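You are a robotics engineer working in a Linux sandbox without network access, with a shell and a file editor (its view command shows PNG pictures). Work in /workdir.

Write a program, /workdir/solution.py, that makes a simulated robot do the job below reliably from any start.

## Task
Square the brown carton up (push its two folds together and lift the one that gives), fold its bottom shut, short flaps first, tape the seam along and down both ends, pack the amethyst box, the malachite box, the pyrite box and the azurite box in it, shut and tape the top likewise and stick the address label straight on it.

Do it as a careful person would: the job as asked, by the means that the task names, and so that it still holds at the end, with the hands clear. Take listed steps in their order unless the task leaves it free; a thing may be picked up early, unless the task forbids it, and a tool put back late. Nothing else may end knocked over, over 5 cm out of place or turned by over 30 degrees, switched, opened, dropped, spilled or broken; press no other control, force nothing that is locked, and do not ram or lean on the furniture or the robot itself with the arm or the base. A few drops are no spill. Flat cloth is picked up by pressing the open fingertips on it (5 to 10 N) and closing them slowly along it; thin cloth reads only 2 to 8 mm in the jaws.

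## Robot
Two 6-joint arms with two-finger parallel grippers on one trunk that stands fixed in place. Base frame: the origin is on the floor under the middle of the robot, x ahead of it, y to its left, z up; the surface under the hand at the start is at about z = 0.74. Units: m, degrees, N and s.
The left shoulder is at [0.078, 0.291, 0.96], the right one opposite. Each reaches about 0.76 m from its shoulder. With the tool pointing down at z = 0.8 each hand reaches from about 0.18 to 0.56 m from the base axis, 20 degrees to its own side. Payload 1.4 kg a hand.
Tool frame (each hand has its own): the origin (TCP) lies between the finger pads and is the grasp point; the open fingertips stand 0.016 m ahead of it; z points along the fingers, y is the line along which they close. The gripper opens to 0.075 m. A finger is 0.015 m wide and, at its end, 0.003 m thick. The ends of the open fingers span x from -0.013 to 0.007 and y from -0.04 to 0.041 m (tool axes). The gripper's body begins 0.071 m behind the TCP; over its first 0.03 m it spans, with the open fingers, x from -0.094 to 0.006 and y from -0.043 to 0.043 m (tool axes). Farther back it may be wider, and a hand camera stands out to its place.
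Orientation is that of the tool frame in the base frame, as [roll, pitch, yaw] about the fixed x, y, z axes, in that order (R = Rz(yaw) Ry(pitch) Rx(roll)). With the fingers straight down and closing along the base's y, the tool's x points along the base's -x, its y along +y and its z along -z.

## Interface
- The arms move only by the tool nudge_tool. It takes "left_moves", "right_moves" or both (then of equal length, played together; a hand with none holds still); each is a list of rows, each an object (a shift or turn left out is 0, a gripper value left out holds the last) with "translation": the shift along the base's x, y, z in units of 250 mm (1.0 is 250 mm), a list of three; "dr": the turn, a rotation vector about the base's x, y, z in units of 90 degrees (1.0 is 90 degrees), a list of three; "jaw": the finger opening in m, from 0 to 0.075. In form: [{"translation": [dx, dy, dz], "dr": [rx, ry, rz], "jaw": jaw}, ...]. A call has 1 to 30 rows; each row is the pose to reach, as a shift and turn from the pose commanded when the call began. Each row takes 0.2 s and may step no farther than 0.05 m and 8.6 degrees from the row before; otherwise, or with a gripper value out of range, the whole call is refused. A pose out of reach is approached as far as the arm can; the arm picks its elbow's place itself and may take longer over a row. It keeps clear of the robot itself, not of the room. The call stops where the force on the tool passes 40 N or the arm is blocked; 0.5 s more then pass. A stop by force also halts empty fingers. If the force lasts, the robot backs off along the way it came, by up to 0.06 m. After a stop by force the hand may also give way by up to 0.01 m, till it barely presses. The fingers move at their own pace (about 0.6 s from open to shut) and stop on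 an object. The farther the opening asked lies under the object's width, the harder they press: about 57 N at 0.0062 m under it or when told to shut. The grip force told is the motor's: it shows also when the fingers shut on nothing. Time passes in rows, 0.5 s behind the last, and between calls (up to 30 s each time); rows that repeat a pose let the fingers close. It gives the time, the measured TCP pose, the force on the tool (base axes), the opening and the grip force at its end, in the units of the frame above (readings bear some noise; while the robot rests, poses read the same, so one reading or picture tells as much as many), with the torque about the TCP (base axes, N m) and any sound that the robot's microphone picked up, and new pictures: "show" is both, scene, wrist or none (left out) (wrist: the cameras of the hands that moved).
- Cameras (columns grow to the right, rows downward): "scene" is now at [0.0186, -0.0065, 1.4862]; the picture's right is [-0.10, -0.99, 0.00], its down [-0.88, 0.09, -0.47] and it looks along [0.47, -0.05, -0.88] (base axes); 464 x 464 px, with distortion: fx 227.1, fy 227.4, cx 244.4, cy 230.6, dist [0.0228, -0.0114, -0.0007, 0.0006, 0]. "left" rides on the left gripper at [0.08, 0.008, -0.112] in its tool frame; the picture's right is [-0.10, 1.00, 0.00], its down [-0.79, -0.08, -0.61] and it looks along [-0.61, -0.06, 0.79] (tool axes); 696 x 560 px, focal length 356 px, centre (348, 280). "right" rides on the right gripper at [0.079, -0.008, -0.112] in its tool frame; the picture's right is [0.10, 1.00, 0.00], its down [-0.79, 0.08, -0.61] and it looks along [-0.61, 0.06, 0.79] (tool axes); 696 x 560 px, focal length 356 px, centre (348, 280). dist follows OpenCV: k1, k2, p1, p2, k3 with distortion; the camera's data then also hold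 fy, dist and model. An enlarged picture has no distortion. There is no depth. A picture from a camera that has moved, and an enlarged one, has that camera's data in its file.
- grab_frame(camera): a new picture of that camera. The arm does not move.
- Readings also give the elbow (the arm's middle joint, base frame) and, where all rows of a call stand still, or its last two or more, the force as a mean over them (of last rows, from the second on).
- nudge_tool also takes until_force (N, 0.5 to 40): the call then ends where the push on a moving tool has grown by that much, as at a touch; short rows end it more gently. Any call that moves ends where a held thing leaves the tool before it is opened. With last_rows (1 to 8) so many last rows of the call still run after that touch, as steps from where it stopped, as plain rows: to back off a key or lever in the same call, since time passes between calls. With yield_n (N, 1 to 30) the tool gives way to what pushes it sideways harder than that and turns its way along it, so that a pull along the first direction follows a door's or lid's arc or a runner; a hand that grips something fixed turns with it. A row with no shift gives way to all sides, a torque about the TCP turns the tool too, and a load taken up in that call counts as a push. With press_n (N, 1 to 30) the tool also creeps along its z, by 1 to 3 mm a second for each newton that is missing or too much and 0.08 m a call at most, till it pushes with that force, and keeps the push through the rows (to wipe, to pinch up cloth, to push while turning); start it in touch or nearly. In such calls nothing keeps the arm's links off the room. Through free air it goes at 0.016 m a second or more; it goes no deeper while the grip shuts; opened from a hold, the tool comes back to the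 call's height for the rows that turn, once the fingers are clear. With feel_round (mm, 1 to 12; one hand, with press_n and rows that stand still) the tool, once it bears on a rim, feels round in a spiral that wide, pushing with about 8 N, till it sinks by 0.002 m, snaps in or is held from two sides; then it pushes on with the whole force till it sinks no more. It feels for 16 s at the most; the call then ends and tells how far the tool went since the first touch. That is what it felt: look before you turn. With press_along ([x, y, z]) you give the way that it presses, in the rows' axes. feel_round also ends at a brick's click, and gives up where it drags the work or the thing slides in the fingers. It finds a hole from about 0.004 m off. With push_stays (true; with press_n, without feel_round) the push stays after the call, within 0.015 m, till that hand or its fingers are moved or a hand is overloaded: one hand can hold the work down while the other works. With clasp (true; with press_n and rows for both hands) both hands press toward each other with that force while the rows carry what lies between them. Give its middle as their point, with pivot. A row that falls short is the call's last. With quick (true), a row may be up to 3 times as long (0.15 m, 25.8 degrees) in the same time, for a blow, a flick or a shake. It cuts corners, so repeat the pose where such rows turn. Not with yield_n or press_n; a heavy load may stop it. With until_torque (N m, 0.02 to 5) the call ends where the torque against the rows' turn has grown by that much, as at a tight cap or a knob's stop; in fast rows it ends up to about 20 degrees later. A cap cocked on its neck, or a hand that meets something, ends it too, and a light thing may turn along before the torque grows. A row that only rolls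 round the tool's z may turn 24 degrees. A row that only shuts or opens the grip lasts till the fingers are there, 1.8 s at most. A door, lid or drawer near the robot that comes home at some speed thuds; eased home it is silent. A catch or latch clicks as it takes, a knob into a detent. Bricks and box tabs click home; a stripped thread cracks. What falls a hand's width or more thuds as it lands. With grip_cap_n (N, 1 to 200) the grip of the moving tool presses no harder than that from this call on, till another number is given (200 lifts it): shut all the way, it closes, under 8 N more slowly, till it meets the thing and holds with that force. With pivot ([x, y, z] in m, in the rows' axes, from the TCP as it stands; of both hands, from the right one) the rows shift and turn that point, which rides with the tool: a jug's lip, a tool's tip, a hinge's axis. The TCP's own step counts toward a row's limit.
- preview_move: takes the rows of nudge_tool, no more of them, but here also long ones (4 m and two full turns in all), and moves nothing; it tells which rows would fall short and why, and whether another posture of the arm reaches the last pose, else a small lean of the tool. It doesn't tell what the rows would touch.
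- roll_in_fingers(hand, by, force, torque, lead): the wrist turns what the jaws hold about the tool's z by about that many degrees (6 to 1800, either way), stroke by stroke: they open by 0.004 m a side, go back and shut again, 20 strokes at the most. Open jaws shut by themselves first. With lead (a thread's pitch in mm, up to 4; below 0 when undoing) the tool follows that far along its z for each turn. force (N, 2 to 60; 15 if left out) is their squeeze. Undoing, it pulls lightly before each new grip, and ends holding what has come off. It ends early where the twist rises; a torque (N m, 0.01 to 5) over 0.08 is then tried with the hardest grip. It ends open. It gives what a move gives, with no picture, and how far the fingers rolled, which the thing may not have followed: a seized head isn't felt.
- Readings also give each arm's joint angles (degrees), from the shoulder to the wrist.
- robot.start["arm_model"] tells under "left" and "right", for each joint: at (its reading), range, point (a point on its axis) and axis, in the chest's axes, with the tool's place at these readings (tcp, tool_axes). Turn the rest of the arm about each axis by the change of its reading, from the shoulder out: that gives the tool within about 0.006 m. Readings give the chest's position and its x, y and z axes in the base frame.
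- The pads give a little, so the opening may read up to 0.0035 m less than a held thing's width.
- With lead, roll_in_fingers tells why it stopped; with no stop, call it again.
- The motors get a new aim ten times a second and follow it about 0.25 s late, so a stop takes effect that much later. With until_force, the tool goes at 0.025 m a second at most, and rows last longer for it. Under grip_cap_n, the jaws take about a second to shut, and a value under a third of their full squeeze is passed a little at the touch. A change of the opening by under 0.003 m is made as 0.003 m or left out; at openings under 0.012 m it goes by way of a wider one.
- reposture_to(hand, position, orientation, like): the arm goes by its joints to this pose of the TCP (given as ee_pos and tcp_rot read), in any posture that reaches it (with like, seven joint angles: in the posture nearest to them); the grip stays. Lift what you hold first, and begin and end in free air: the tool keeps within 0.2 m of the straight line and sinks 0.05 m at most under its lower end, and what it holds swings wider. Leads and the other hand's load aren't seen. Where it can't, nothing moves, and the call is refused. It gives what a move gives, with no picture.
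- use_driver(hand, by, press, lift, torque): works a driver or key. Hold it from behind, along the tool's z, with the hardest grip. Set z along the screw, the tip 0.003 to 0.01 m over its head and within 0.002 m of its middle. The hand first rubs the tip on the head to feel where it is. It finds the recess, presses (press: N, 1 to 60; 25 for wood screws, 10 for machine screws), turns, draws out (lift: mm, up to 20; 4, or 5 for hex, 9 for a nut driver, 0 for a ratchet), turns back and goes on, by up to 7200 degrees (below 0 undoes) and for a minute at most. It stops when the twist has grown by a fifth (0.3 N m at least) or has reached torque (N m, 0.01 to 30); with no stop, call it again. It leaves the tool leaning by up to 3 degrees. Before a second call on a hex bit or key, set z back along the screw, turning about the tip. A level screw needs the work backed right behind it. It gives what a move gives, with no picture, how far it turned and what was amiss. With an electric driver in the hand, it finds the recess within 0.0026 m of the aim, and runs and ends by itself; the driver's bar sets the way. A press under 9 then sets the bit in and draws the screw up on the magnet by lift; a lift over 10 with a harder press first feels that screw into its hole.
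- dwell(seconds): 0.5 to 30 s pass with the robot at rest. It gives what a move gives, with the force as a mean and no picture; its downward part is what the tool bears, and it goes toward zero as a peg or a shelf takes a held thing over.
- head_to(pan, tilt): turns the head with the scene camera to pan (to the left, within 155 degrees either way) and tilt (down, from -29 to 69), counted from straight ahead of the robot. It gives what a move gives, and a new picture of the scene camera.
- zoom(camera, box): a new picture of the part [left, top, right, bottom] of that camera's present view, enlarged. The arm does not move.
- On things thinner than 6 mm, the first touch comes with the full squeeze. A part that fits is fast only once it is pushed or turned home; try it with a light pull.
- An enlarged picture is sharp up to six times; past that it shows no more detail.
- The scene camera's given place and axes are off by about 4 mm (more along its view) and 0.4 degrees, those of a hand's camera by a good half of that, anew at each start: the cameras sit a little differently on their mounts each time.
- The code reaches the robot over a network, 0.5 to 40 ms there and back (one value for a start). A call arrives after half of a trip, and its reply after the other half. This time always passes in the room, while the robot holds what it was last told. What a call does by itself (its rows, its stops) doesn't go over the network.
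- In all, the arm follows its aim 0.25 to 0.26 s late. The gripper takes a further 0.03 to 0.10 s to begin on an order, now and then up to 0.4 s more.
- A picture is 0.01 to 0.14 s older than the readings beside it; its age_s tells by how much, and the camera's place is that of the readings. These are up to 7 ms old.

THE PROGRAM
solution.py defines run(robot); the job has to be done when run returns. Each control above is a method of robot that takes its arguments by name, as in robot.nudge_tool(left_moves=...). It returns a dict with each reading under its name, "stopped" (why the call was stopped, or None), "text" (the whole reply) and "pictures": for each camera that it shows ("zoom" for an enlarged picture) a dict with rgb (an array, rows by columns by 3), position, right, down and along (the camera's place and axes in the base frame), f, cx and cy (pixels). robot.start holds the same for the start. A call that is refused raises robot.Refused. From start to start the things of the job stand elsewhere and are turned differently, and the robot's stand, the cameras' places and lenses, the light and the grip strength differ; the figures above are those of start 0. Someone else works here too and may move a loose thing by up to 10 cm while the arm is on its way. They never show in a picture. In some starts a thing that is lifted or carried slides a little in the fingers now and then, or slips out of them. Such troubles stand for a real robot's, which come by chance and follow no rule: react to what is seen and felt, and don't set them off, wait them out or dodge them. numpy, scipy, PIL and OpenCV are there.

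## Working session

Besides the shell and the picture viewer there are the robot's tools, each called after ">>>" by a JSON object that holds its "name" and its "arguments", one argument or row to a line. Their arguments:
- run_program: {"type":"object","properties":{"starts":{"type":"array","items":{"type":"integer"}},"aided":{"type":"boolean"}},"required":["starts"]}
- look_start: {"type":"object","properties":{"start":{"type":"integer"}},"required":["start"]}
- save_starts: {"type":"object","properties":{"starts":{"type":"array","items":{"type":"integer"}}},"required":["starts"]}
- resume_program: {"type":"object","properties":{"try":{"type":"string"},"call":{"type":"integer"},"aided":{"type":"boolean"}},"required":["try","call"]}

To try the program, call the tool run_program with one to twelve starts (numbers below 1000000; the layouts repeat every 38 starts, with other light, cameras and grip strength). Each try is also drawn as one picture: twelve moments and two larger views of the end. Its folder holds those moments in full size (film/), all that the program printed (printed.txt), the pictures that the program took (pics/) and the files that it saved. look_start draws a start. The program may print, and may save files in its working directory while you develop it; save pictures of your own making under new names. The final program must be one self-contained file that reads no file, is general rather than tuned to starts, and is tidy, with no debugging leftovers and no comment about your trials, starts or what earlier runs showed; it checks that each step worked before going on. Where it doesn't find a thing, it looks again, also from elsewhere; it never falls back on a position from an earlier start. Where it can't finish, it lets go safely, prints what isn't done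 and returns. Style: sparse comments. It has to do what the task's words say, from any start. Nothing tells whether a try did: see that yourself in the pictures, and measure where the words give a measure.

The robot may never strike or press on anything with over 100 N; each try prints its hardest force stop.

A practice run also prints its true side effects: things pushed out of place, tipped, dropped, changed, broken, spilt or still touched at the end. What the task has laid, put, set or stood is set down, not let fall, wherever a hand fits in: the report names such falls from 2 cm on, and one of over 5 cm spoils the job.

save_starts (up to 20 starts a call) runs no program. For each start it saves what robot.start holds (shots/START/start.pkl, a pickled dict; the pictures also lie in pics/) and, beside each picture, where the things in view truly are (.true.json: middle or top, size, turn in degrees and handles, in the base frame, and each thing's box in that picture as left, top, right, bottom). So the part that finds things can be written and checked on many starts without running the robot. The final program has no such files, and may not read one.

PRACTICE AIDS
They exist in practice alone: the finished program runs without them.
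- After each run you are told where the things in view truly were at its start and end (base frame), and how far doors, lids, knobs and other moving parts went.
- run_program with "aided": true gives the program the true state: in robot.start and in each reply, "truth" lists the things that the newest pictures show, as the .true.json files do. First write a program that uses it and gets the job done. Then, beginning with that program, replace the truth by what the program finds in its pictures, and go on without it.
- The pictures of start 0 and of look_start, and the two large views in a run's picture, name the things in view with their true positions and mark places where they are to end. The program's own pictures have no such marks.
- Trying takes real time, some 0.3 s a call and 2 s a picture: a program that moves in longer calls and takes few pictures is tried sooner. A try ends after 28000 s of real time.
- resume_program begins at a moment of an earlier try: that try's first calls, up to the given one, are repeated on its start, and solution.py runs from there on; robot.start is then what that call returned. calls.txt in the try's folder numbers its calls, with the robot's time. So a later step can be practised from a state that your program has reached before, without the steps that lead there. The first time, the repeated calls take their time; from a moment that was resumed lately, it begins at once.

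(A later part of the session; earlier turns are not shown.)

```bash
cd /workdir && wc -l src/*.py && cat src/i_tape.py
```

```text
   147 src/a_kin.py
    63 src/a_shape.py
   178 src/b_bot.py
   189 src/c_things.py
   360 src/d_eye.py
   203 src/e_job.py
   400 src/f_open.py
   111 src/g_flaps.py
   236 src/h_boxes.py
   323 src/i_tape.py
   154 src/j_label.py
    85 src/z_run.py
   114 src/zz_dev.py
  2563 total


# -------------------------------------------------------------------- tape

GUN_WEIGHT, GUN_BALANCE = UP * 4.5, vec(0.02, -0.005, -0.003)
TUMBLE = 0.13  # how far a gun on edge gets when it is pushed over
GUN_BALLS = np.array([(*(ROLL + heading(a) * 0.028), 0.028) for a in range(0, 360, 60)]
                     + [(0.105, -0.025, 0, 0.028), (0.135, -0.04, 0, 0.028), (0.14, -0.005, 0, 0.028)]
                     + [(x, -0.017, 0, 0.015) for x in (-0.14, -0.11)])


@dataclass(frozen=True, eq=False)
class GunGrip:
    """Where the right hand holds the handle, and its axes, in those of the gun."""
    at: np.ndarray
    axes: np.ndarray

    def pose(self, bot, origin, G, jaw=None, push=None):
        """Without a push the table bears the gun."""
        P, R = origin + G @ self.at, G @ self.axes
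        if push is None:
            return {'right': bot.pose('right', P, R, jaw, np.zeros(3))}
        torque = np.cross(G @ (ROLLER - self.at), push) + np.cross(G @ (GUN_BALANCE - self.at), GUN_WEIGHT)
        return {'right': bot.pose('right', P, R, jaw, np.zeros(3), push + GUN_WEIGHT, torque)}

    def over(self, bot, gun, off=0.0, jaw=None, held=False):
        """Off a gun that lies there, on the hand's side of it; or holding it so high over that place."""
        way = UP if held else gun.axes[:, 2] * -np.sign(self.axes[2, 2])
        return self.pose(bot, gun.at() + way * off, gun.axes, jaw, np.zeros(3) if held else None)

    def leaving(self, bot, gun):
        """From a gun on edge the lower finger first swings out from under the handle."""
        if gun.lie != 'leaning':
            return [self.over(bot, gun, 0.06)]
        axes = rot(EX, -35) @ self.axes
        return [GunGrip(level(self.at) - axes[:, 2] * back, axes).over(bot, gun, jaw=0.06) for back in (0, 0.07)]

    def reach(self, bot, gun):
        return least_room(self.over(bot, gun), self.over(bot, gun, 0.05, held=True), *self.leaving(bot, gun))

    def margin(self, job, gun):
        blocks = [TABLE_TOP, *gun.blocks()[1:], *job.blocks(job.gun)]
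        return min(self.reach(job.bot, gun), 10, 1000 * gap(*job.bot.sweep(self.over(job.bot, gun, jaw=0.05)), blocks) + 12)

    def in_hand(self, point):
        return (point - self.at) @ self.axes


# The wrist can bring the gun to the carton only with the working grip, and it takes that only on a gun that points well to the left.
CARRYING = {lie: [GunGrip(vec(along, -0.017, high), rot(EX, LIES[lie][0]) @ down(0, lean, side) @ rot(UP, turn))
                  for side in sides for along in (-0.07, -0.09) for turn in (0, 180) for lean in (20, 8, 32, -4, 44, -16, -28)]
            for lie, sides, high in (('flat', (0, 15, -15), 0), ('flipped', (0,), -0.008))}
WORKING = GunGrip(vec(-0.055, -0.017, 0), down(0, 12) @ rot(UP, 180))


def take_gun(job, grip):
    bot = job.bot
    job.travel(grip.over(bot, job.gun, 0.06, 0.06))
    bot.settle('right')
    seen, score = fit(job.look_from('right'), job.gun, 0.022, 10, 0.012 * (job.gun.lie == 'flat'))
    print('   gun', round(score, 2), mm(seen.centre - job.gun.centre), round(seen.yaw - job.gun.yaw))
    if score < 0.4:
        raise Trouble('the tape gun is not where it was')
    bot.go(grip.over(bot, seen, 0.025))
    bot.settle('right')
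    bot.go(grip.over(bot, seen), step=0.012)
    if abs(bot.grip('right', 0, rows=6, grip_cap_n=200) - 0.021) > 0.005:
        bot.grip('right', 0.06)
        raise Trouble('the tape gun is not in the fingers')
    job.gun, job.gun_grip, job.gun_from = None, grip, job.gun
    bot.load['right'] = (np.column_stack([grip.in_hand(GUN_BALLS[:, :3]), GUN_BALLS[:, 3]]),)
    bot.go(grip.over(bot, seen, 0.005, held=True), grip.over(bot, seen, 0.03, held=True), step=0.015)


def carry_gun(job, origin, G):
    """Keeps it close over the table and to the right of the carton, so that it can't fall far; else it goes over all things."""
    bot, grip, radii = job.bot, job.gun_grip, GUN_BALLS[:, 3]
    goal = grip.pose(bot, origin, G, push=np.zeros(3))
    path = joint_path('right', bot.read('right'), grip.pose(bot, origin, G)['right'], 16)[:-1]

    def detour(height, aside):
        way, least = [], np.inf
        for i, (p, R) in enumerate(path):
            axes, leeway = R @ grip.axes.T, 0.035 * min(i + 1, len(path) - i)
            middle, balls = p - bot.offset['right'] - axes @ grip.at, GUN_BALLS[:, :3] @ axes.T
            middle += UP * np.clip(height - (middle[2] + balls[:, 2] - radii).min(), -leeway, 3 * leeway)
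            middle -= EY * next((d for d in np.arange(0, min(aside, leeway), 0.01)
                                 if gap(middle + balls - EY * d, radii, job.carton.blocks()) > 0.03), min(aside, leeway))
            way.append(grip.pose(bot, middle, axes, push=np.zeros(3)))
            least = min(least, gap(middle + balls, radii, job.blocks()))
        return min(least_room(*way) - 3, 1000 * min(least - 0.012, gap(*bot.sweep(*way[1:-1]), job.blocks())), 0), way
    short, way = max((detour(TABLE + height, aside) for height, aside in ((0.032, 0.1), (0.032, 0.04), (0.08, 0.06), (0.2, 0))),
                     key=lambda rated: rated[0])
    print('   carry', round(short))
    bot.go(*way, goal, step=0.03)


def put_gun(job, there):
    bot, grip = job.bot, job.gun_grip
    carry_gun(job, there.at(up=0.03), there.axes)
    bot.go(grip.over(bot, there, 0.002, held=True), grip.over(bot, there), step=0.008)
    bot.load['right'] = ()
    job.gun, job.gun_grip = there, None
    bot.grip('right', 0.06 if there.lie == 'flat' else 0.04)
    bot.go(*grip.leaving(bot, there), step=0.02)


def see_gun(job):
    job.park('right')
    job.gun = job.find('tape gun', find_gun, job.gun, 0.45)


def room_round(job, gun):
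    """How far a gun that lay so would keep from the other things and from the table's edge."""
    middles = gun.at(GUN_BALLS[:, :3])
    return min(gap(middles, GUN_BALLS[:, 3], job.blocks(job.gun)), gun.at(ROLL)[0] - job.table_from - 0.04, 0.58 - middles[:9, 0].max())


def shove_gun(job, force, start, *way):
    """Closed fingertips come down at the start, and go the way with this force."""
    bot, blocks = job.bot, job.blocks() + [TABLE_TOP]

    def at(R, P, push=None):
        return {'right': bot.pose('right', P, R, 0, force=push)}

    def merit(R):
        return min(least_room(at(R, start + UP * 0.04), at(R, start), at(R, way[-1], force), at(R, way[-1] + UP * 0.04)),
                   1000 * gap(*bot.sweep(at(R, start + UP * 0.02)), blocks), 12) - 6 * R[2, 2]
    R = max((down(*a) for a in itertools.product(range(-120, 61, 30), (-20, 0, 15, 30, 45), (0, 20, -20))), key=merit)
    job.travel(at(R, start + UP * 0.04))
    bot.settle('right')
    bot.go(at(R, start), at(R, start, UP * force[2]), *[at(R, P, force) for P in (start, *way)], at(R, way[-1]), step=0.008)
    bot.go(at(R, way[-1] + UP * 0.04))


def right_gun(job):
    """Brings a fallen gun within reach and on to its plate: a flipped one is stood on edge, one on edge is pushed over."""
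    def best_margin(gun, count=None):
        return max(grip.margin(job, gun) for grip in CARRYING[gun.lie][:count])
    for _ in range(7):
        gun = job.gun
        print('   lies', gun.lie, mm(gun.centre[:2]), round(gun.yaw), tgun(job.bot))
        if gun.lie not in CARRYING:
            way = -gun.axes[:, 2]
            fallen = {s: room_round(job, Gun(gun.centre + way * s * TUMBLE, gun.yaw, lie)) for s, lie in ((1, 'flat'), (-1, 'flipped'))}
            way = way if fallen[1] > min(fallen[-1], -0.02) else -way
            shove_gun(job, way, *[gun.at(ROLL, up) + way * d for d, up in ((-0.055, 0.016), (0.01, 0.052), (0.075, 0.056))])
        elif best_margin(gun) <= 2:
            shift = max((heading(a) * d for a in range(0, 360, 45) for d in (0.06, 0.12)), key=lambda shift: min(
                best_margin(replace(gun, centre=gun.centre + shift), 28), 1000 * room_round(job, replace(gun, centre=gun.centre + shift))))
            shove_gun(job, unit(shift) * 7 - UP * 10, gun.at(ROLL, 0.031), gun.at(ROLL, 0.031) + shift)
        elif gun.lie == 'flipped':
            stand_on_edge(job)
        else:
            return
        see_gun(job)
    raise Trouble('the tape gun cannot be set right')


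def stand_on_edge(job):
    def room_at(gun):
        return min(room_round(job, gun), room_round(job, Gun(gun.centre + gun.right * TUMBLE, gun.yaw)), 0.05)
    places = [Gun(vec(x, y, 0), yaw, 'leaning') for x in (0.42, 0.47, 0.52) for y in (-0.38, -0.44, -0.5) for yaw in range(-150, 1, 25)]
    places = sorted(places, key=lambda gun: -room_at(gun))[:20]
    grips = sorted(((grip.margin(job, job.gun), grip) for grip in CARRYING['flipped']), key=lambda rated: -rated[0])[:16]
    _, grip, there = max(((min(margin, grip.margin(job, gun)) + 200 * room_at(gun), grip, gun) for margin, grip in grips for gun in places),
                         key=lambda plan: plan[0])
    print('   edge', round(_, 1), mm(there.centre[:2]), there.yaw, mm(grip.at), np.round(grip.axes[:, 2], 2))
    take_gun(job, grip)
    put_gun(job, there)


def move_gun(job, there):
    """Where no grip serves both places, it turns the gun as far as one can and takes it anew."""
    for _ in range(4):
        right_gun(job)
        stops = [replace(there, yaw=there.yaw + part * wrap(job.gun.yaw - there.yaw)) for part in (0, 0.3, 0.5, 0.7, 0.9)]
        grips = [(grip.margin(job, job.gun), grip) for grip in CARRYING['flat']]
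        for stop in stops:
            margin, grip = max(((min(margin, grip.margin(job, stop)), grip) for margin, grip in grips), key=lambda rated: rated[0])
            if margin > 2:
                break
        else:
            raise Trouble('the tape gun is out of reach')
        take_gun(job, grip)
        put_gun(job, stop)
        if stop is stops[0]:
            return
    raise Trouble('the tape gun cannot be brought round')


def gun_stand(job):
    """Where the gun lies between its uses."""
    def cost(gun):
        return (max(0, 12 - WORKING.reach(job.bot, gun)) + max(0, 12 - CARRYING['flat'][0].reach(job.bot, gun)) + 0.02 * gun.yaw
                + 200 * max(0, 0.26 - distance(job.spot, gun)) + 300 * max(0, job.table_from + 0.08 - gun.centre[0])
                + 300 * max(0, 0.07 - min(distance(gun.place(part), job.carton) for part in (ROLL, ROLLER)))
                + 10 * apart(gun.centre, job.gun_home.centre))
    return min((Gun(vec(x, y, 0), yaw) for x in np.arange(0.38, 0.57, 0.03) for y in np.arange(-0.53, -0.35, 0.03)
                for yaw in (42, 50, 60)), key=cost)


def head_down(carton, right, up):
    """The gun's middle and axes with its roller at this place in the plane of the seam."""
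    G = rot(carton.ahead, 5) @ np.column_stack([-UP, carton.right, -carton.ahead])
    return carton.at(right, 0, up) - G @ ROLLER, G


def rolling(bot, carton, right, up, push=np.zeros(3), off=np.zeros(3)):
    origin, G = head_down(carton, right, up)
    return WORKING.pose(bot, origin + off, G, push=push)


def holding(bot, carton, up, jaw, force):
    """The left hand with a finger on each long flap."""
    return {'left': bot.pose('left', carton.at(-0.01, 0, up), down(carton.yaw - 90, 40), jaw, vec(-0.003, 0, 0.015), force)}


def find_bias(job, pic, end, seen):
    """What the roller is off its reading: a light touch on the seam tells its height, and the picture the rest."""
    bot, heights = job.bot, []
    for up in np.arange(0.05, -0.03, -0.007):
        bot.go(rolling(bot, job.carton, 0.05, up, off=end - seen))
        heights.append(bot.point('right', WORKING.in_hand(ROLLER))[2])
        if len(heights) > 3 and heights[-3] - heights[-1] < 0.004:
            bot.go(rolling(bot, job.carton, 0.055, up + 0.04, off=end - seen))
            print('   touch', mm(np.array(heights) - job.carton.hinge))
            return end - pic.point(pic.pixel(seen), end[2] - heights[-1] + job.carton.hinge + CARD + ROLLER_RADIUS)
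    raise Trouble('the roller does not meet the carton')


def stroke(job):
    """Rolls out to the right end, then up its wall and along the seam past the middle."""
    bot = job.bot
    wall, top = LENGTH / 2 + 0.0025 + ROLLER_RADIUS, CARD + ROLLER_RADIUS
    carry_gun(job, *head_down(job.carton, 0.2, TABLE + 0.055 - job.carton.hinge))
    job.see_carton()
    job.travel(holding(bot, job.carton, 0.08, 0.075, np.zeros(3)))
    bot.settle('left')
    bot.go(*[holding(bot, job.carton, up, jaw, -UP * force) for up, jaw, force in
             ((0.04, 0.075, 0), (0.034, 0.062, 6), (0.024, 0.048, 11), (0.012, 0.038, 13), (0.002, 0.036, 17))], step=0.008, hold=1)
    job.see_carton(flaps=SHUT)
    carton, lag = job.carton, np.zeros(3)
    bot.go(rolling(bot, carton, 0.17, -0.03))
    end = bot.point('right', WORKING.in_hand(ROLLER + UP * 0.025))
    pic = job.look(end, 0.2)
    seen = find_roller(pic, end)
    if seen is None:
        raise Trouble('the roller of the tape gun is not to be seen')
    bot.go(rolling(bot, carton, 0.16, 0.055))
    bias = find_bias(job, pic, end, seen)
    print('   roller', mm(end - seen), mm(bias))

    def miss(right, up):
        return carton.at(right, 0, up) + bias - bot.point('right', WORKING.in_hand(ROLLER))

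    def gun(right, up, inward=0.0, downward=0.0):
        return rolling(bot, carton, right, up, -carton.right * inward - UP * downward, bias + lag)

    def both(right, up, inward=0.0, downward=0.0):
        return {**gun(right, up, inward, downward), **holding(bot, carton, 0.002, 0.036, carton.right * inward - UP * 17)}

    def bring(right, up):
        for _ in range(3):
            bot.go(both(right, up), step=0.015)
            if np.linalg.norm(miss(right, up)) < 0.005:
                break
            lag[:] = np.clip(lag + miss(right, up), -0.03, 0.03)
        if np.linalg.norm(miss(right, up)) > 0.018:
            raise Trouble('the tape gun is held up')
        lag[:] = carton.ahead * (lag @ carton.ahead)

    def set_on(right):
        bring(right, top + 0.014)
        bot.go(both(right, top), both(right, top, 0, 7), step=0.008, hold=1)
    set_on(0.07)
    bot.go(both(0.112, top, 0, 7), both(wall + 0.012, 0, 0, 2), step=0.006)
    bring(wall + 0.015, -0.046)
    bot.go(both(wall, -0.046), both(wall, -0.046, 6.5), step=0.008, hold=1)
    bot.go(both(wall, -0.002, 6.5), step=0.005, hold=1)
    bot.go(both(wall + 0.004, 0), both(wall, top + 0.024), step=0.01)
    set_on(0.08)
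    bot.go(both(0.03, top, 1, 7.5), step=0.006)
    bot.go(holding(bot, carton, 0.004, 0.036, -UP * 8), holding(bot, carton, 0.01, 0.036, np.zeros(3)),
           holding(bot, carton, 0.04, 0.036, np.zeros(3)), step=0.015)
    job.park('left')
    bot.go(gun(-0.045, top, 0, 7.5), step=0.006)
    bot.go(gun(-0.04, top), gun(-0.02, top + 0.04), step=0.012)
    bot.go(gun(0.2, 0.06))


def end_is_taped(job):
    bot, carton = job.bot, job.carton
    job.travel({'right': bot.pose('right', carton.at(0.115, 0, 0.045), down(carton.yaw + 90, 25), 0.075)})
    bot.settle('right')
    close = job.look_from('right')
    job.park()
    pic = job.see_carton()
    return wall_is_taped(close, job.carton) and seam_is_taped(pic, job.carton, np.arange(-0.01, 0.096, 0.015))


def tape_end(job):
    stand = gun_stand(job)
    if job.gun.lie != 'flat' or job.gun.differs(stand, 0.04, 20) or WORKING.reach(job.bot, job.gun) < 3:
        move_gun(job, stand)
        job.see_carton()
    straighten(job)
    job.park('left')
    take_gun(job, WORKING)
    stroke(job)
    put_gun(job, stand)
    if not end_is_taped(job):
        raise Trouble('the tape did not take')


def return_gun(job):
    def is_back(shift, turn):
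        see_gun(job)
        return job.gun.lie == 'flat' and not job.gun.differs(job.gun_home, shift, turn)
    if not is_back(0.02, 10):
        move_gun(job, job.gun_home)
        if not is_back(0.03, 18):
            raise Trouble('the tape gun is not back in its place')
```

```bash
cd /workdir && cat src/zz_dev.py src/z_run.py
```

```text
import pickle, glob, builtins, traceback, os
np.set_printoptions(precision=3, suppress=True, linewidth=200)
def log(*a):
    with open('log.txt', 'a') as f: builtins.print(*a, file=f)
print = log
KNOWN = {}
def truth(b):
    d = {t['name'].replace('brown carton', 'C'): t for t in b.now.get('truth') or []}; KNOWN.update(d); return d
def tcarton(d):
    for a, c in (('C', 'C back wall'), ('C left wall', 'C right wall'), ('C left top flap', 'C right top flap'), ('C left bottom flap', 'C right bottom flap'), ('C front top flap', 'C back top flap'), ('C front bottom flap', 'C back bottom flap')):
        if a in d and c in d: k = 'pivot' if 'flap' in a else 'centre'; return (vec(*d[a][k]) + vec(*d[c][k])) / 2
def tstate(b):
    d = truth(b); m = tcarton(d); s = '' if m is None else 'C' + mm(m)
    if 'C' in d: s += f" y{d['C']['yaw']:.0f} t{d['C']['tilt']}"
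    g = lambda n: f"{d[n]['now']:.0f}" if n in d else '?'
    s += ' W' + g('C left wall')
    for e in ('bottom', 'top'): s += f' {e[0].upper()}' + '/'.join(g(f'C {w} {e} flap') for w in ('left', 'right', 'front', 'back'))
    return s
def inside(b):
    d = truth(b)
    if 'C inside' not in KNOWN: return '?'
    c = KNOWN['C inside']; P = vec(*c.get('centre', c.get('top'))); yaw = wrap(c['yaw'] - 90, 180)
    return ' '.join(f"{n[:3]}{mm((rot(UP, -yaw) @ (vec(*d[n + ' box']['centre']) - level(P))) * vec(1, -1, 1))}y{wrap(d[n + ' box']['yaw'] - yaw, 180):.0f}" for n in BOXES if n + ' box' in d and apart(d[n + ' box']['centre'], P) < 0.12)
def mm(v): return '[' + ' '.join(f'{x*1000:.0f}' for x in v) + ']'
def caller():
    return '<'.join(f.name for f in traceback.extract_stack()[::-1] if f.name[0] not in '<_' and f.name not in ('caller', 'go', 'play', 'run', 'look', 'attempt', 'carry_out'))[:48]
def tgun(b):
    t = truth(b).get('red tape gun')
    return '' if t is None else f"G{mm(t['centre'])}y{t['yaw']:.0f}t{t['tilt']}"
def rollpos(b):
    if JOB.gun_grip is not WORKING: return ''
    c = JOB.carton; d = b.point('right', WORKING.in_hand(ROLLER)) - c.at(); return 'R' + mm((d @ c.right, d @ c.ahead, d[2]))
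_play = Bot.play
def _p(self, paths, slack=1.0, **o):
    for h, path in paths.items():
        w = min(path, key=lambda p: room(h, p))
        if room(h, w) < 1.5: log('   !! reach', caller(), h, round(room(h, w)), np.round(joints(h, w[0], w[1])[0]))
    if JOB.gun_grip is not WORKING: DROP[0] = None
    elif DROP[0] is None and DROP[1] < DROPS: DROP[0] = self.now['t'] + RNG.uniform(*WHEN)
    if DROP[0] is not None and DROP[0] < self.now['t'] + 0.5 + 0.2 * len(next(iter(paths.values()))):
        k = int((DROP[0] - self.now['t']) / 0.2); DROP[0] = None; DROP[1] += 1; d, DROP[1] = DROP[1], 99
        if k > 0: _play(self, {h: p[:k] for h, p in paths.items()}, slack, **o)
        log('  FORCED DROP', caller(), rollpos(self)); self.load['right'] = ()
        self.note(self.robot.nudge_tool(right_moves=[{'jaw': 0.032}] * 3 + [{'jaw': 0.0}] * 3)); DROP[1] = d
        log('     fell', tgun(self), tstate(self)); JOB.look((0.42, -0.2, 0.8), 0.7)
        raise Trouble('forced drop')
    try: _play(self, paths, slack, **o)
    finally:
        with open('moves.txt', 'a') as f: builtins.print(f"{self.now['t']:.0f}", caller()[:30], *[f"{h[0]}{mm(self.point(h))} e{mm(self.read(h)[0]-self.aim[h][0])} w{self.width(h)*1000:.0f}" for h in paths], rollpos(self), tgun(self) if 'gun' in caller() else '', tstate(self), self.now.pop('sound', ''), file=f)
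Bot.play = _p
_Pic = Picture.__init__
def _pi(self, data, shade=None): _Pic(self, data, shade); self.data = data
Picture.__init__ = _pi
SHOTS = []
def _keep(job, pic, kind):
    os.makedirs('looks', exist_ok=True); b = job.bot
    n = f"looks/{b.now['t']:07.1f}_{len(SHOTS):03d}.pkl"; SHOTS.append(n)
    pickle.dump(dict(data=pic.data, shade=pic.shade, who=caller(), kind=kind, now={k: v for k, v in b.now.items() if k not in ('pictures', 'text')},
                     offset={h: v.copy() for h, v in b.offset.items()}, things=freeze(dict(carton=job.carton, gun=job.gun, label=job.label, **job.boxes))), open(n, 'wb'))
    return pic
def freeze(o):
    if isinstance(o, Thing): return ('THING', type(o).__name__, dict(o.__dict__))
    if isinstance(o, Picture): return ('PIC', o.data)
    if isinstance(o, dict): return {k: freeze(v) for k, v in o.items()}
    return o
def thaw(o):
    if isinstance(o, tuple) and len(o) and isinstance(o[0], str) and o[0] == 'THING': return globals()[o[1]](**{k: v for k, v in o[2].items() if k != 'front'})
    if isinstance(o, tuple) and len(o) and isinstance(o[0], str) and o[0] == 'PIC': return Picture(o[1])
    if isinstance(o, dict): return {k: thaw(v) for k, v in o.items()}
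    return o
_look, _lookf, _see = Job.look, Job.look_from, Job.see_carton
Job.look = lambda self, *a: _keep(self, _look(self, *a), 'scene')
Job.look_from = lambda self, h: _keep(self, _lookf(self, h), h)
_fc = fit_carton
def fit_carton(pic, guess, wide):
    r, sc = _fc(pic, guess, wide); b = JOB.bot; m = tcarton(truth(b))
    e = '' if r is None or m is None else mm((r.centre + KNOWN.get('cam', 0) - m)[:2])
    log(f"  {b.now['t']:.0f} see {caller()[11:].replace('see_carton<', '')[:26]}", r and f'{r.stance[:2]}{mm(r.centre[:2])} y{r.yaw:.0f} s{r.skew:.0f}', f'sc{sc:.2f} err{e}', tstate(b))
    return r, sc
def _key(b): return (round(b.now['t'], 1), *b.now['left_ee_pos'], *b.now['right_ee_pos'])
def run(robot):
    global JOB
    global RNG
    job = JOB = Job(robot); b = job.bot; first = 0; RNG = np.random.default_rng(int(abs(b.now['left_ee_pos'][0]) * 1e4) + SEED)
    if FORCE:
        ck = pickle.load(open('/workdir/runs/' + FORCE, 'rb')); job.__dict__.update(thaw(ck['job'])); b.offset = ck['bot']['offset']; KNOWN.update(ck['known']); first = ck['i']
        recover(job)
    elif b.now['t'] > 1:
        for fn in sorted(glob.glob('/workdir/runs/*/ck_*.pkl'))[::-1]:
            ck = pickle.load(open(fn, 'rb'))
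            if abs(ck['key'][0] - b.now['t']) < 0.35 and np.allclose(ck['key'][1:], _key(b)[1:], atol=0.0012):
                job.__dict__.update(thaw(ck['job'])); b.__dict__.update(ck['bot']); KNOWN.update(ck['known']); first = ck['i']; log('resumed', fn); break
        else: log('NO CHECKPOINT'); return
    for i, (what, step) in enumerate(STEPS):
        if i < first: continue
        pickle.dump(dict(key=_key(b), i=i, known=KNOWN, job=freeze({k: v for k, v in job.__dict__.items() if k not in ('robot', 'bot', 'held_box')}),
                         bot={k: v for k, v in b.__dict__.items() if k not in ('robot', 'now')}), open(f'ck_{i:02d}.pkl', 'wb'))
        if i >= LAST: break
        log(f"== {i} {step.__name__} t={b.now['t']}")
        try:
            if not carry_out(job, '  TROUBLE', step): let_go_safely(job); raise Trouble('gave up')
        except Exception as e:
            log('FAILED', repr(e) if isinstance(e, Trouble) else traceback.format_exc()[-900:]); log(tstate(b)); job.look((0.42, -0.1, 0.8), 0.8); return
        if i == 0 and b.now.get('truth'):
            d = truth(b); es = [vec(*d[n + ' box']['centre']) - k.centre for n, k in job.boxes.items() if n + ' box' in d]
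            KNOWN['cam'] = level(np.mean(es, axis=0)) if es else np.zeros(3)
            if CHEAT:
                for h in HANDS: b.offset[h] = KNOWN['cam'].copy()
            log('  cam', mm(KNOWN['cam'][:2]), 'flat', mm(job.carton.centre[:2]), round(job.carton.yaw), job.carton.turned, 'spot', mm(job.spot[:2]), 'edge', round(job.table_from, 2), 'gun', mm(job.gun.centre[:2]), round(job.gun.yaw))
        if step is calibrate: log('  offsets', *[mm(b.offset[h]) for h in HANDS])
    log('end', b.now['t'], tstate(b))
DROP = [None, 0]; DROPS = 0; WHEN = (2, 58); SEED = 0; LAST = 99; CHEAT = False; FORCE = None


# --------------------------------------------------------------------- run

def try_to(action, *arguments):
    try:
        action(*arguments)
    except Trouble as trouble:
        print(trouble)


def draw_back(job, hand):
    """Takes the push off a hand and brings it clear of the work; it keeps a load."""
    bot = job.bot
    has_gun = hand == 'right' and job.gun_grip is not None
    p, R = bot.read(hand)
    p = p + UP * (0.035 if has_gun else 0.005)
    bot.go({hand: (p, R, None)}, step=0.01)
    if not bot.load[hand] and 0.001 < bot.width(hand) < 0.066 and (hand, job.label_state) != ('left', 'held'):
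        bot.grip(hand, np.clip(bot.width(hand) + 0.012, 0.03, 0.075))
    for way in (UP * 0.06,) if has_gun else (R[:, 2] * -0.05, UP * 0.04):
        if p[2] < 1.0 and room(hand, (p + way, R)) > 2:
            p = p + way
            bot.go({hand: (p, R, None)}, step=0.012)


def let_go_safely(job):
    """Sets down what the hands still hold, and parks them."""
    bot = job.bot
    for hand in HANDS:
        if bot.width(hand) < 0.012:
            bot.load[hand] = ()
    if not bot.load['right']:
        job.gun_grip = None
    for hand in HANDS:
        try_to(draw_back, job, hand)
    for hand in HANDS:
        if hand == 'right' and job.gun_grip is not None:
            try_to(put_gun, job, job.gun_from)
        elif bot.load[hand]:
            try_to(put_box, job, *job.held_box)
    try_to(job.park)
    try_to(bot.settle, *(hand for hand in HANDS if not bot.load[hand]))


def recover(job):
    let_go_safely(job)
    if job.spot is not None:
        if job.carton.stance != 'flat' or job.others:
            job.recognise()
        job.look_round()


ATTEMPTS = 6
SHUTTING = (('fold the short flaps', fold_short_flaps), ('fold the long flaps', fold_long_flaps), ('tape one end', tape_end),
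            ('turn the carton round', turn_round), ('tape the other end', tape_end))
STEPS = (('find the things', survey), ('find the fingertips', calibrate), ('square the carton up', square_up),
         ('stand it bottom up', stand_up), *((f'{what} (bottom)', step) for what, step in SHUTTING),
         ('turn it upright', turn_upright), ('pack the boxes', pack), *((f'{what} (top)', step) for what, step in SHUTTING),
         ('stick the label on', stick_label), ('put the tape gun back', return_gun))


def carry_out(job, what, step):
    for job.attempt in range(ATTEMPTS):
        try:
            if job.attempt:
                recover(job)
            step(job)
            return True
        except Trouble as trouble:
            print(f'{what}: {trouble}')
    return False


def run(robot):
    job = Job(robot)
    for done, (what, step) in enumerate(STEPS):
        if not carry_out(job, what, step):
            let_go_safely(job)
            if job.gun is not None and job.gun_home is not None and step is not return_gun:
                try_to(return_gun, job)
                let_go_safely(job)
            print('Not done: ' + '; '.join(what for what, _ in STEPS[done:]))
            return
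    print('All done.')
```

```bash
cd /workdir && cat src/a_kin.py src/a_shape.py src/b_bot.py
```

```text
"""Erects a carton, tapes its bottom, packs four boxes, tapes its top and labels it."""
import functools
import itertools
import re
from dataclasses import dataclass, replace

import cv2
import numpy as np
from scipy.optimize import minimize
from scipy.spatial.transform import Rotation

TABLE = 0.74
UP = np.array([0.0, 0.0, 1.0])
EX = np.array([1.0, 0.0, 0.0])
EY = np.array([0.0, 1.0, 0.0])


# ---------------------------------------------------------------- geometry

def vec(*a):
    return np.array(a, float)


def unit(v):
    v = np.asarray(v, float)
    return v / np.linalg.norm(v)


def cos(deg):
    return np.cos(np.radians(deg))


def sin(deg):
    return np.sin(np.radians(deg))


def rot(axis, deg):
    x, y, z = axis
    K = np.array([[0, -z, y], [z, 0, -x], [-y, x, 0]])
    return np.eye(3) + sin(deg) * K + (1 - cos(deg)) * K @ K


def rotvec(R):
    return Rotation.from_matrix(R).as_rotvec()


def from_rotvec(v):
    return Rotation.from_rotvec(v).as_matrix()


def angle_of(R):
    return np.degrees(np.linalg.norm(rotvec(R)))


def wrap(deg, period=360.0):
    return (deg + period / 2) % period - period / 2


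def heading(deg):
    return vec(cos(deg), sin(deg), 0)


def level(p, z=0.0):
    return vec(p[0], p[1], z)


def apart(p, q):
    return np.hypot(p[0] - q[0], p[1] - q[1])


def yaw_of(v):
    return np.degrees(np.arctan2(v[1], v[0]))


def frame(z, y):
    """Tool axes with the fingers along z, closing as nearly as can be along y."""
    z = unit(z)
    y = unit(y - z * (z @ y))
    return np.column_stack([np.cross(y, z), y, z])


def down(yaw=0.0, lean=0.0, side=0.0):
    """Fingers down, turned by yaw; lean swings the tips ahead, side swings them to the left."""
    return rot(UP, yaw) @ rot(EX, side) @ rot(EY, -lean) @ np.diag([-1.0, 1.0, -1.0])


# -------------------------------------------------------------- kinematics

UPPER, FORE, FORE_BEND, WRIST, TOOL_Z, TOOL_X = 0.264, 0.2522, 13.76, 0.0741, 0.1662, 0.044
LIMITS = np.array([[-148, 173], [-88, 118], [2, 175], [-88, 88], [2, 178], [-118, 118]], float)
SIDE = {'left': 1.0, 'right': -1.0}


def links(hand, q):
    """Shoulder, elbow, wrist, wrist centre, TCP and tool axes at six joint angles."""
    s = SIDE[hand]
    A = rot(UP, -s * q[0])
    shoulder = vec(0.06, 0.3 * s, 0.96) + A @ vec(0.02, 0, 0)
    elbow = shoulder + A @ rot(EY, q[1]) @ UP * UPPER
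    wrist = elbow + A @ rot(EY, q[1] + q[2] - FORE_BEND) @ UP * FORE
    B = A @ rot(EY, q[1] + q[2] + q[3])
    centre = wrist + B @ UP * WRIST
    R = B @ rot(EX, -s * (q[4] - 90)) @ rot(UP, -s * q[5])
    return shoulder, elbow, wrist, centre, centre + R @ vec(TOOL_X, 0, TOOL_Z), R


def joints(hand, p, R):
    """Joint angles for a tool pose and how many degrees they keep from their ends (below 0: out of reach)."""
    s = SIDE[hand]
    w = p - R @ vec(TOOL_X, 0, TOOL_Z) - vec(0.06, 0.3 * s, 0.96)
    az = np.arctan2(w[1], w[0])
    c, n = np.cos(az), np.sin(az)
    M = np.array([[c, n, 0], [-n, c, 0], [0, 0, 1]]) @ R
    pitch = np.arctan2(M[0, 2], M[2, 2])
    if pitch < -np.pi / 2:
        pitch += 2 * np.pi
    swing = np.arcsin(np.clip(M[1, 2], -1, 1))
    roll = np.arctan2(M[1, 0], M[1, 1])
    r = np.hypot(w[0], w[1]) - 0.02 - WRIST * np.sin(pitch)
    h = w[2] - WRIST * np.cos(pitch)
    d = np.hypot(r, h)
    bend = np.arccos(np.clip((d * d - UPPER ** 2 - FORE ** 2) / (2 * UPPER * FORE), -1, 1))
    q1 = np.degrees(np.arctan2(r, h) - np.arctan2(FORE * np.sin(bend), UPPER + FORE * np.cos(bend)))
    q2 = np.degrees(bend) + FORE_BEND
    q = vec(-s * np.degrees(az), q1, q2, np.degrees(pitch) - q1 - q2, 90 + s * np.degrees(swing), -s * np.degrees(roll))
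    return q, min((q - LIMITS[:, 0]).min(), (LIMITS[:, 1] - q).min(), (UPPER + FORE - 0.004 - d) * 1000)


def jacobian(hand, q):
    """Shift and turn of the tool for each radian of each joint."""
    p, R = links(hand, q)[4:]
    cols = []
    for k in range(6):
        p1, R1 = links(hand, q + 0.01 * np.eye(6)[k])[4:]
        cols.append(np.r_[p1 - p, rotvec(R1 @ R.T)] / np.radians(0.01))
    return np.array(cols).T


STIFFNESS = vec(80, 80, 80, 10, 10, 10)


def loaded(hand, p, R, force, torque=None):
    """The aim at which the soft joints hold the pose while the tool gives this force (at the fingertips if no torque)."""
    q = joints(hand, p, R)[0]
    if torque is None:
        torque = np.cross(R @ vec(0, 0, 0.012), force)
    return links(hand, q + np.degrees(jacobian(hand, q).T @ np.r_[force, torque] / STIFFNESS))[4:]


# --------------------------------------------------------------- clearance

@functools.lru_cache(maxsize=64)
def hand_balls(opening):
    """Balls (x, y, z, radius) in tool axes that fill the gripper and its camera."""
    balls = [(0.08, 0, -0.112, 0.022), (0.045, 0, -0.122, 0.01), (0.01, 0, -0.135, 0.01),
             (-0.044, 0, -0.105, 0.032), (-0.044, 0, -0.14, 0.032), (-0.044, 0, -0.17, 0.034),
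             (-0.08, 0, -0.092, 0.016)]
    for s in (-1, 1):
        y = opening / 2
        balls += [(-0.003, s * (y + 0.002), 0.01, 0.006), (-0.006, s * (y + 0.004), -0.006, 0.009),
                  (-0.006, s * (y + 0.009), -0.028, 0.011), (-0.024, s * (y + 0.009), -0.032, 0.011),
                  (-0.008, s * (y + 0.022), -0.053, 0.014), (-0.034, s * (y + 0.02), -0.056, 0.015),
                  (-0.06, s * (y + 0.02), -0.064, 0.014), (-0.083, s * (y + 0.024), -0.064, 0.013),
                  (-0.022, s * (y + 0.003), -0.003, 0.008), (-0.04, s * (y + 0.006), -0.022, 0.011),
                  (-0.06, s * (y + 0.008), -0.04, 0.012), (-0.082, s * (y + 0.01), -0.058, 0.013),
                  (-0.008, s * 0.034, -0.08, 0.013), (-0.044, s * 0.034, -0.08, 0.013), (-0.08, s * 0.034, -0.08, 0.013)]
    return np.array(balls)


def arm_balls(hand, p, R, opening, load=()):
    """Middles and radii of balls that fill the hand with its load, the wrist and the forearm."""
    _, elbow, wrist, centre = links(hand, joints(hand, p, R)[0])[:4]
    across = unit(np.cross(UP, centre - vec(0.06, 0.3 * SIDE[hand], 0)))
    front = np.cross(unit(centre - wrist), across)
    balls = np.vstack([hand_balls(opening), *load])
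    more = [centre + front * 0.055, wrist + front * 0.04] + [wrist + (elbow - wrist) * t for t in np.linspace(0, 1, 7)]
    return np.vstack([p + balls[:, :3] @ R.T, more]), np.r_[balls[:, 3], [0.043] * len(more)]


def room(hand, pose):
    """How far a pose keeps from the joints' ends (degrees) and from the robot's platform and shoulder (mm)."""
    p, R, opening = (*pose, None)[:3]
    q, spare = joints(hand, p, R)
    if spare < -10 or min(p[0], p[0] - 0.2 * R[0, 2]) > 0.3:
        return spare
    pitch, out = q[1:4].sum(), heading(-SIDE[hand] * q[0])
    wrist = p - R @ vec(TOOL_X, 0, TOOL_Z) + 0.055 * (UP * sin(pitch) - out * cos(pitch))
    balls = hand_balls(0.04 if opening is None else opening)
    (x, y, z), radii = np.vstack([p + balls[:, :3] @ R.T, wrist]).T, np.append(balls[:, 3], 0.043)
    platform = np.maximum(x - 0.168, z - 0.854) - radii
    shoulder = np.maximum(np.hypot(x - 0.06, y - 0.3 * SIDE[hand]) - 0.063, z - 0.985) - radii
    return min(spare, 1000 * platform.min(), 1000 * shoulder.min())


def least_room(*goals):
    return min(room(hand, pose) for goal in goals for hand, pose in goal.items())


def block(centre, size, yaw):
    return np.asarray(centre, float), np.asarray(size, float) / 2, rot(UP, yaw)


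def gap(middles, radii, blocks):
    """Least distance of the balls from the blocks; below 0 where they overlap."""
    least = np.inf
    for centre, half, R in blocks:
        d = np.abs((middles - centre) @ R) - half
        d = np.linalg.norm(np.maximum(d, 0), axis=1) + np.minimum(d.max(axis=1), 0)
        least = min(least, (d - radii).min())
    return least


# ------------------------------------------------------------------ motion

HANDS = ('left', 'right')
TIP = vec(-0.003, 0, 0.014)
PARK = vec(-60, -15, 125, 62, 90, -30)
TABLE_TOP = block((0.6, 0, TABLE - 0.05), (1.0, 2.0, 0.1), 0)


class Trouble(Exception):
    pass


def blend(a, b, t):
    return a[0] + (b[0] - a[0]) * t, from_rotvec(rotvec(b[1] @ a[1].T) * t) @ a[1]


def raised(pose, height):
    return (pose[0] + UP * height, *pose[1:])


def joint_path(hand, a, b, count):
    qa, qb = joints(hand, a[0], a[1])[0], joints(hand, b[0], b[1])[0]
    return [links(hand, qa + (qb - qa) * (i + 1) / count)[4:] for i in range(count)]


class Bot:
    """Absolute moves on top of nudge_tool.

    A pose is (position, axes, opening or None) as the arm reads it; a goal is a pose for each hand that moves.
    Places are given as the head's camera sees them; offset leads from those to each arm's readings.
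    """

    def __init__(self, robot):
        self.robot = robot
        self.now = dict(robot.start)
        self.aim = {h: self.read(h) for h in HANDS}
        self.offset = {h: np.zeros(3) for h in HANDS}
        self.load = {h: () for h in HANDS}

    def note(self, reply):
        self.now.update(reply)
        return reply

    def read(self, hand):
        R = Rotation.from_euler('xyz', self.now[hand + '_tcp_rot'], degrees=True).as_matrix()
        return vec(*self.now[hand + '_ee_pos']), R

    def width(self, hand):
        return self.now[hand + '_width']

    def point(self, hand, at=TIP):
        p, R = self.read(hand)
        return p + R @ at - self.offset[hand]

    def pose(self, hand, P, R, jaw=None, at=TIP, force=None, torque=None):
        """The aim that puts the tool's point `at` on P, pushing with this force."""
        p = P + self.offset[hand] - R @ at
        return (p, R, jaw) if force is None else (*loaded(hand, p, R, force, torque), jaw)

    def shifted(self, hand, by, jaw=None):
        return self.aim[hand][0] + by, self.aim[hand][1], jaw

    def balls(self, hand, pose):
        opening = pose[2] if len(pose) > 2 and pose[2] is not None else self.width(hand)
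        return arm_balls(hand, pose[0] - self.offset[hand], pose[1], opening, self.load[hand])

    def sweep(self, *goals):
        """The balls of the arms at all these goals."""
        balls = [self.balls(h, pose) for goal in goals for h, pose in goal.items()]
        return np.vstack([middles for middles, _ in balls]), np.concatenate([radii for _, radii in balls])

    def play(self, paths, slack=1.0, **options):
        """Runs equally long lists of poses, one row for each; a few rows may fall a little short."""
        moves = {}
        for h, path in paths.items():
            p0, R0 = self.aim[h]
            moves[h + '_moves'] = [
                {'translation': ((p - p0) / 0.25).tolist(), 'dr': (rotvec(R @ R0.T) / (np.pi / 2)).tolist(),
                 **({} if jaw is None else {'jaw': float(jaw)})} for p, R, jaw in path[:30]]
        try:
            reply = self.note(self.robot.nudge_tool(**moves, **options))
        except self.robot.Refused as refusal:
            raise Trouble(f'a move was refused: {refusal}')
        why = reply['stopped'] or next((text for key, text in reply.items() if 'out of reach' in key), '')
        done = int(re.search(r'row (\d+)|$', why)[1] or 1) if why else 30
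        self.aim.update({h: path[:done][-1][:2] for h, path in paths.items()})
        if reply['stopped']:
            goal, self.aim = {h: (*self.aim[h], None) for h in HANDS}, {h: self.read(h) for h in HANDS}
            lost = [h for h in HANDS if self.load[h] and h + ' hand' in why and 'left the tool' in why]
            self.load.update(dict.fromkeys(lost, ()))
            # Card that springs from the fingers ends a call as a dropped load does.
            if lost or 'left the tool' not in why:
                raise Trouble(f'a move ended early: {why}')
            self.go({**goal, **{h: path[:done][-1] for h, path in paths.items()}})
        elif why:
            short = re.search(r'short by ([\d.]+) m and ([\d.]+)', why)
            slack -= max(float(short[1]) / 0.014, float(short[2]) / 9, 0.15) if short else 2
            if slack < 0:
                self.aim.update({h: self.read(h) for h in paths if any(key.startswith(h + ' hand out of reach') for key in reply)})
                raise Trouble(f'a move fell short: {why}')
        if done < len(next(iter(paths.values()))):
            self.play({h: path[done:] for h, path in paths.items()}, slack, **options)

    def go(self, *goals, step=0.025, turn=6.0, hold=0, **options):
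        """Straight lines through the goals."""
        paths = {h: [] for goal in goals for h in goal}
        last = {h: (*self.aim[h], None) for h in paths}
        for goal in goals:
            goal = {**last, **goal}
            n = max(max(np.linalg.norm(g[0] - last[h][0]) / step, angle_of(g[1] @ last[h][1].T) / turn) for h, g in goal.items())
            n = max(1, int(np.ceil(n - 1e-6)))
            for h, g in goal.items():
                paths[h] += [(*blend(last[h], g, (i + 1) / n), g[2]) for i in range(n)]
            last = goal
        self.play({h: path + path[-1:] * hold for h, path in paths.items()}, **options)

    def grip(self, hand, opening, rows=4, **options):
        self.play({hand: [(*self.aim[hand], opening)] * rows}, **options)
        return self.width(hand)

    def wait(self, seconds):
        self.note(self.robot.dwell(seconds=seconds))

    def lag(self, hand):
        return self.read(hand)[0] - self.aim[hand][0]

    def settle(self, *hands):
        """Takes up what the hands rest off their aims, unless it is more than free air explains."""
        goal = {h: (*self.aim[h], None) for h in hands if np.linalg.norm(self.lag(h) + UP * 0.007) < 0.02
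                and (np.linalg.norm(self.lag(h)) > 0.0025 or angle_of(self.read(h)[1] @ self.aim[h][1].T) > 1.5)}
        for h in goal:
            self.aim[h] = self.read(h)
        if goal:
            self.go(goal)

    def route(self, hand, goal, blocks):
        """Waypoints to a pose that keep the arm clear of the blocks."""
        start = (*self.aim[hand], None)
        wide = max(self.width(hand), goal[2] or 0)

        def clear(pose):
            return min(gap(*self.balls(hand, (pose[0], pose[1], wide)), blocks), 0.021 + room(hand, pose) / 1000)

        def lifted(pose, height):
            shoulder = vec(0.06, 0.3 * SIDE[hand], pose[0][2])
            for inward in (0, 0.03, 0.06, 0.1):
                higher = (pose[0] + UP * height + unit(shoulder - pose[0]) * inward, pose[1], None)
                if room(hand, higher) > 3:
                    return [higher]
            return []

        need, best = min(0.025, clear(start), clear(goal)) - 0.003, None
        for a, b in ((0, 0), (0.05, 0), (0, 0.05), (0.05, 0.05), (0.1, 0.05), (0.05, 0.1), (0.1, 0.1), (0.16, 0.16), (0.22, 0.22)):
            way = (lifted(start, a) if a else []) + (lifted(goal, b) if b else []) + [goal]
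            least = min(clear(p) for u, v in zip([start] + way, way) for p in joint_path(hand, u, v, 10))
            if least >= need:
                return way
            if best is None or least > best[0]:
                best = least, way
        return best[1]

    def travel(self, goal, blocks, pace=0.04):
        """Goes to a goal by the joints, which never leaves the arms' reach."""
        paths = {}
        for h, pose in goal.items():
            last, paths[h] = self.aim[h], []
            for way in self.route(h, pose, blocks + [TABLE_TOP]):
                for count in range(1, 100):
                    leg = joint_path(h, last, way, count)
                    if all(np.linalg.norm(u[0] - v[0]) < pace and angle_of(u[1] @ v[1].T) < pace * 205
                           for u, v in zip([last] + leg, leg)):
                        break
                paths[h] += [(*p, way[2]) for p in leg]
                last = way
        count = max(map(len, paths.values()))
        self.play({h: path + path[-1:] * (count - len(path)) for h, path in paths.items()})
```

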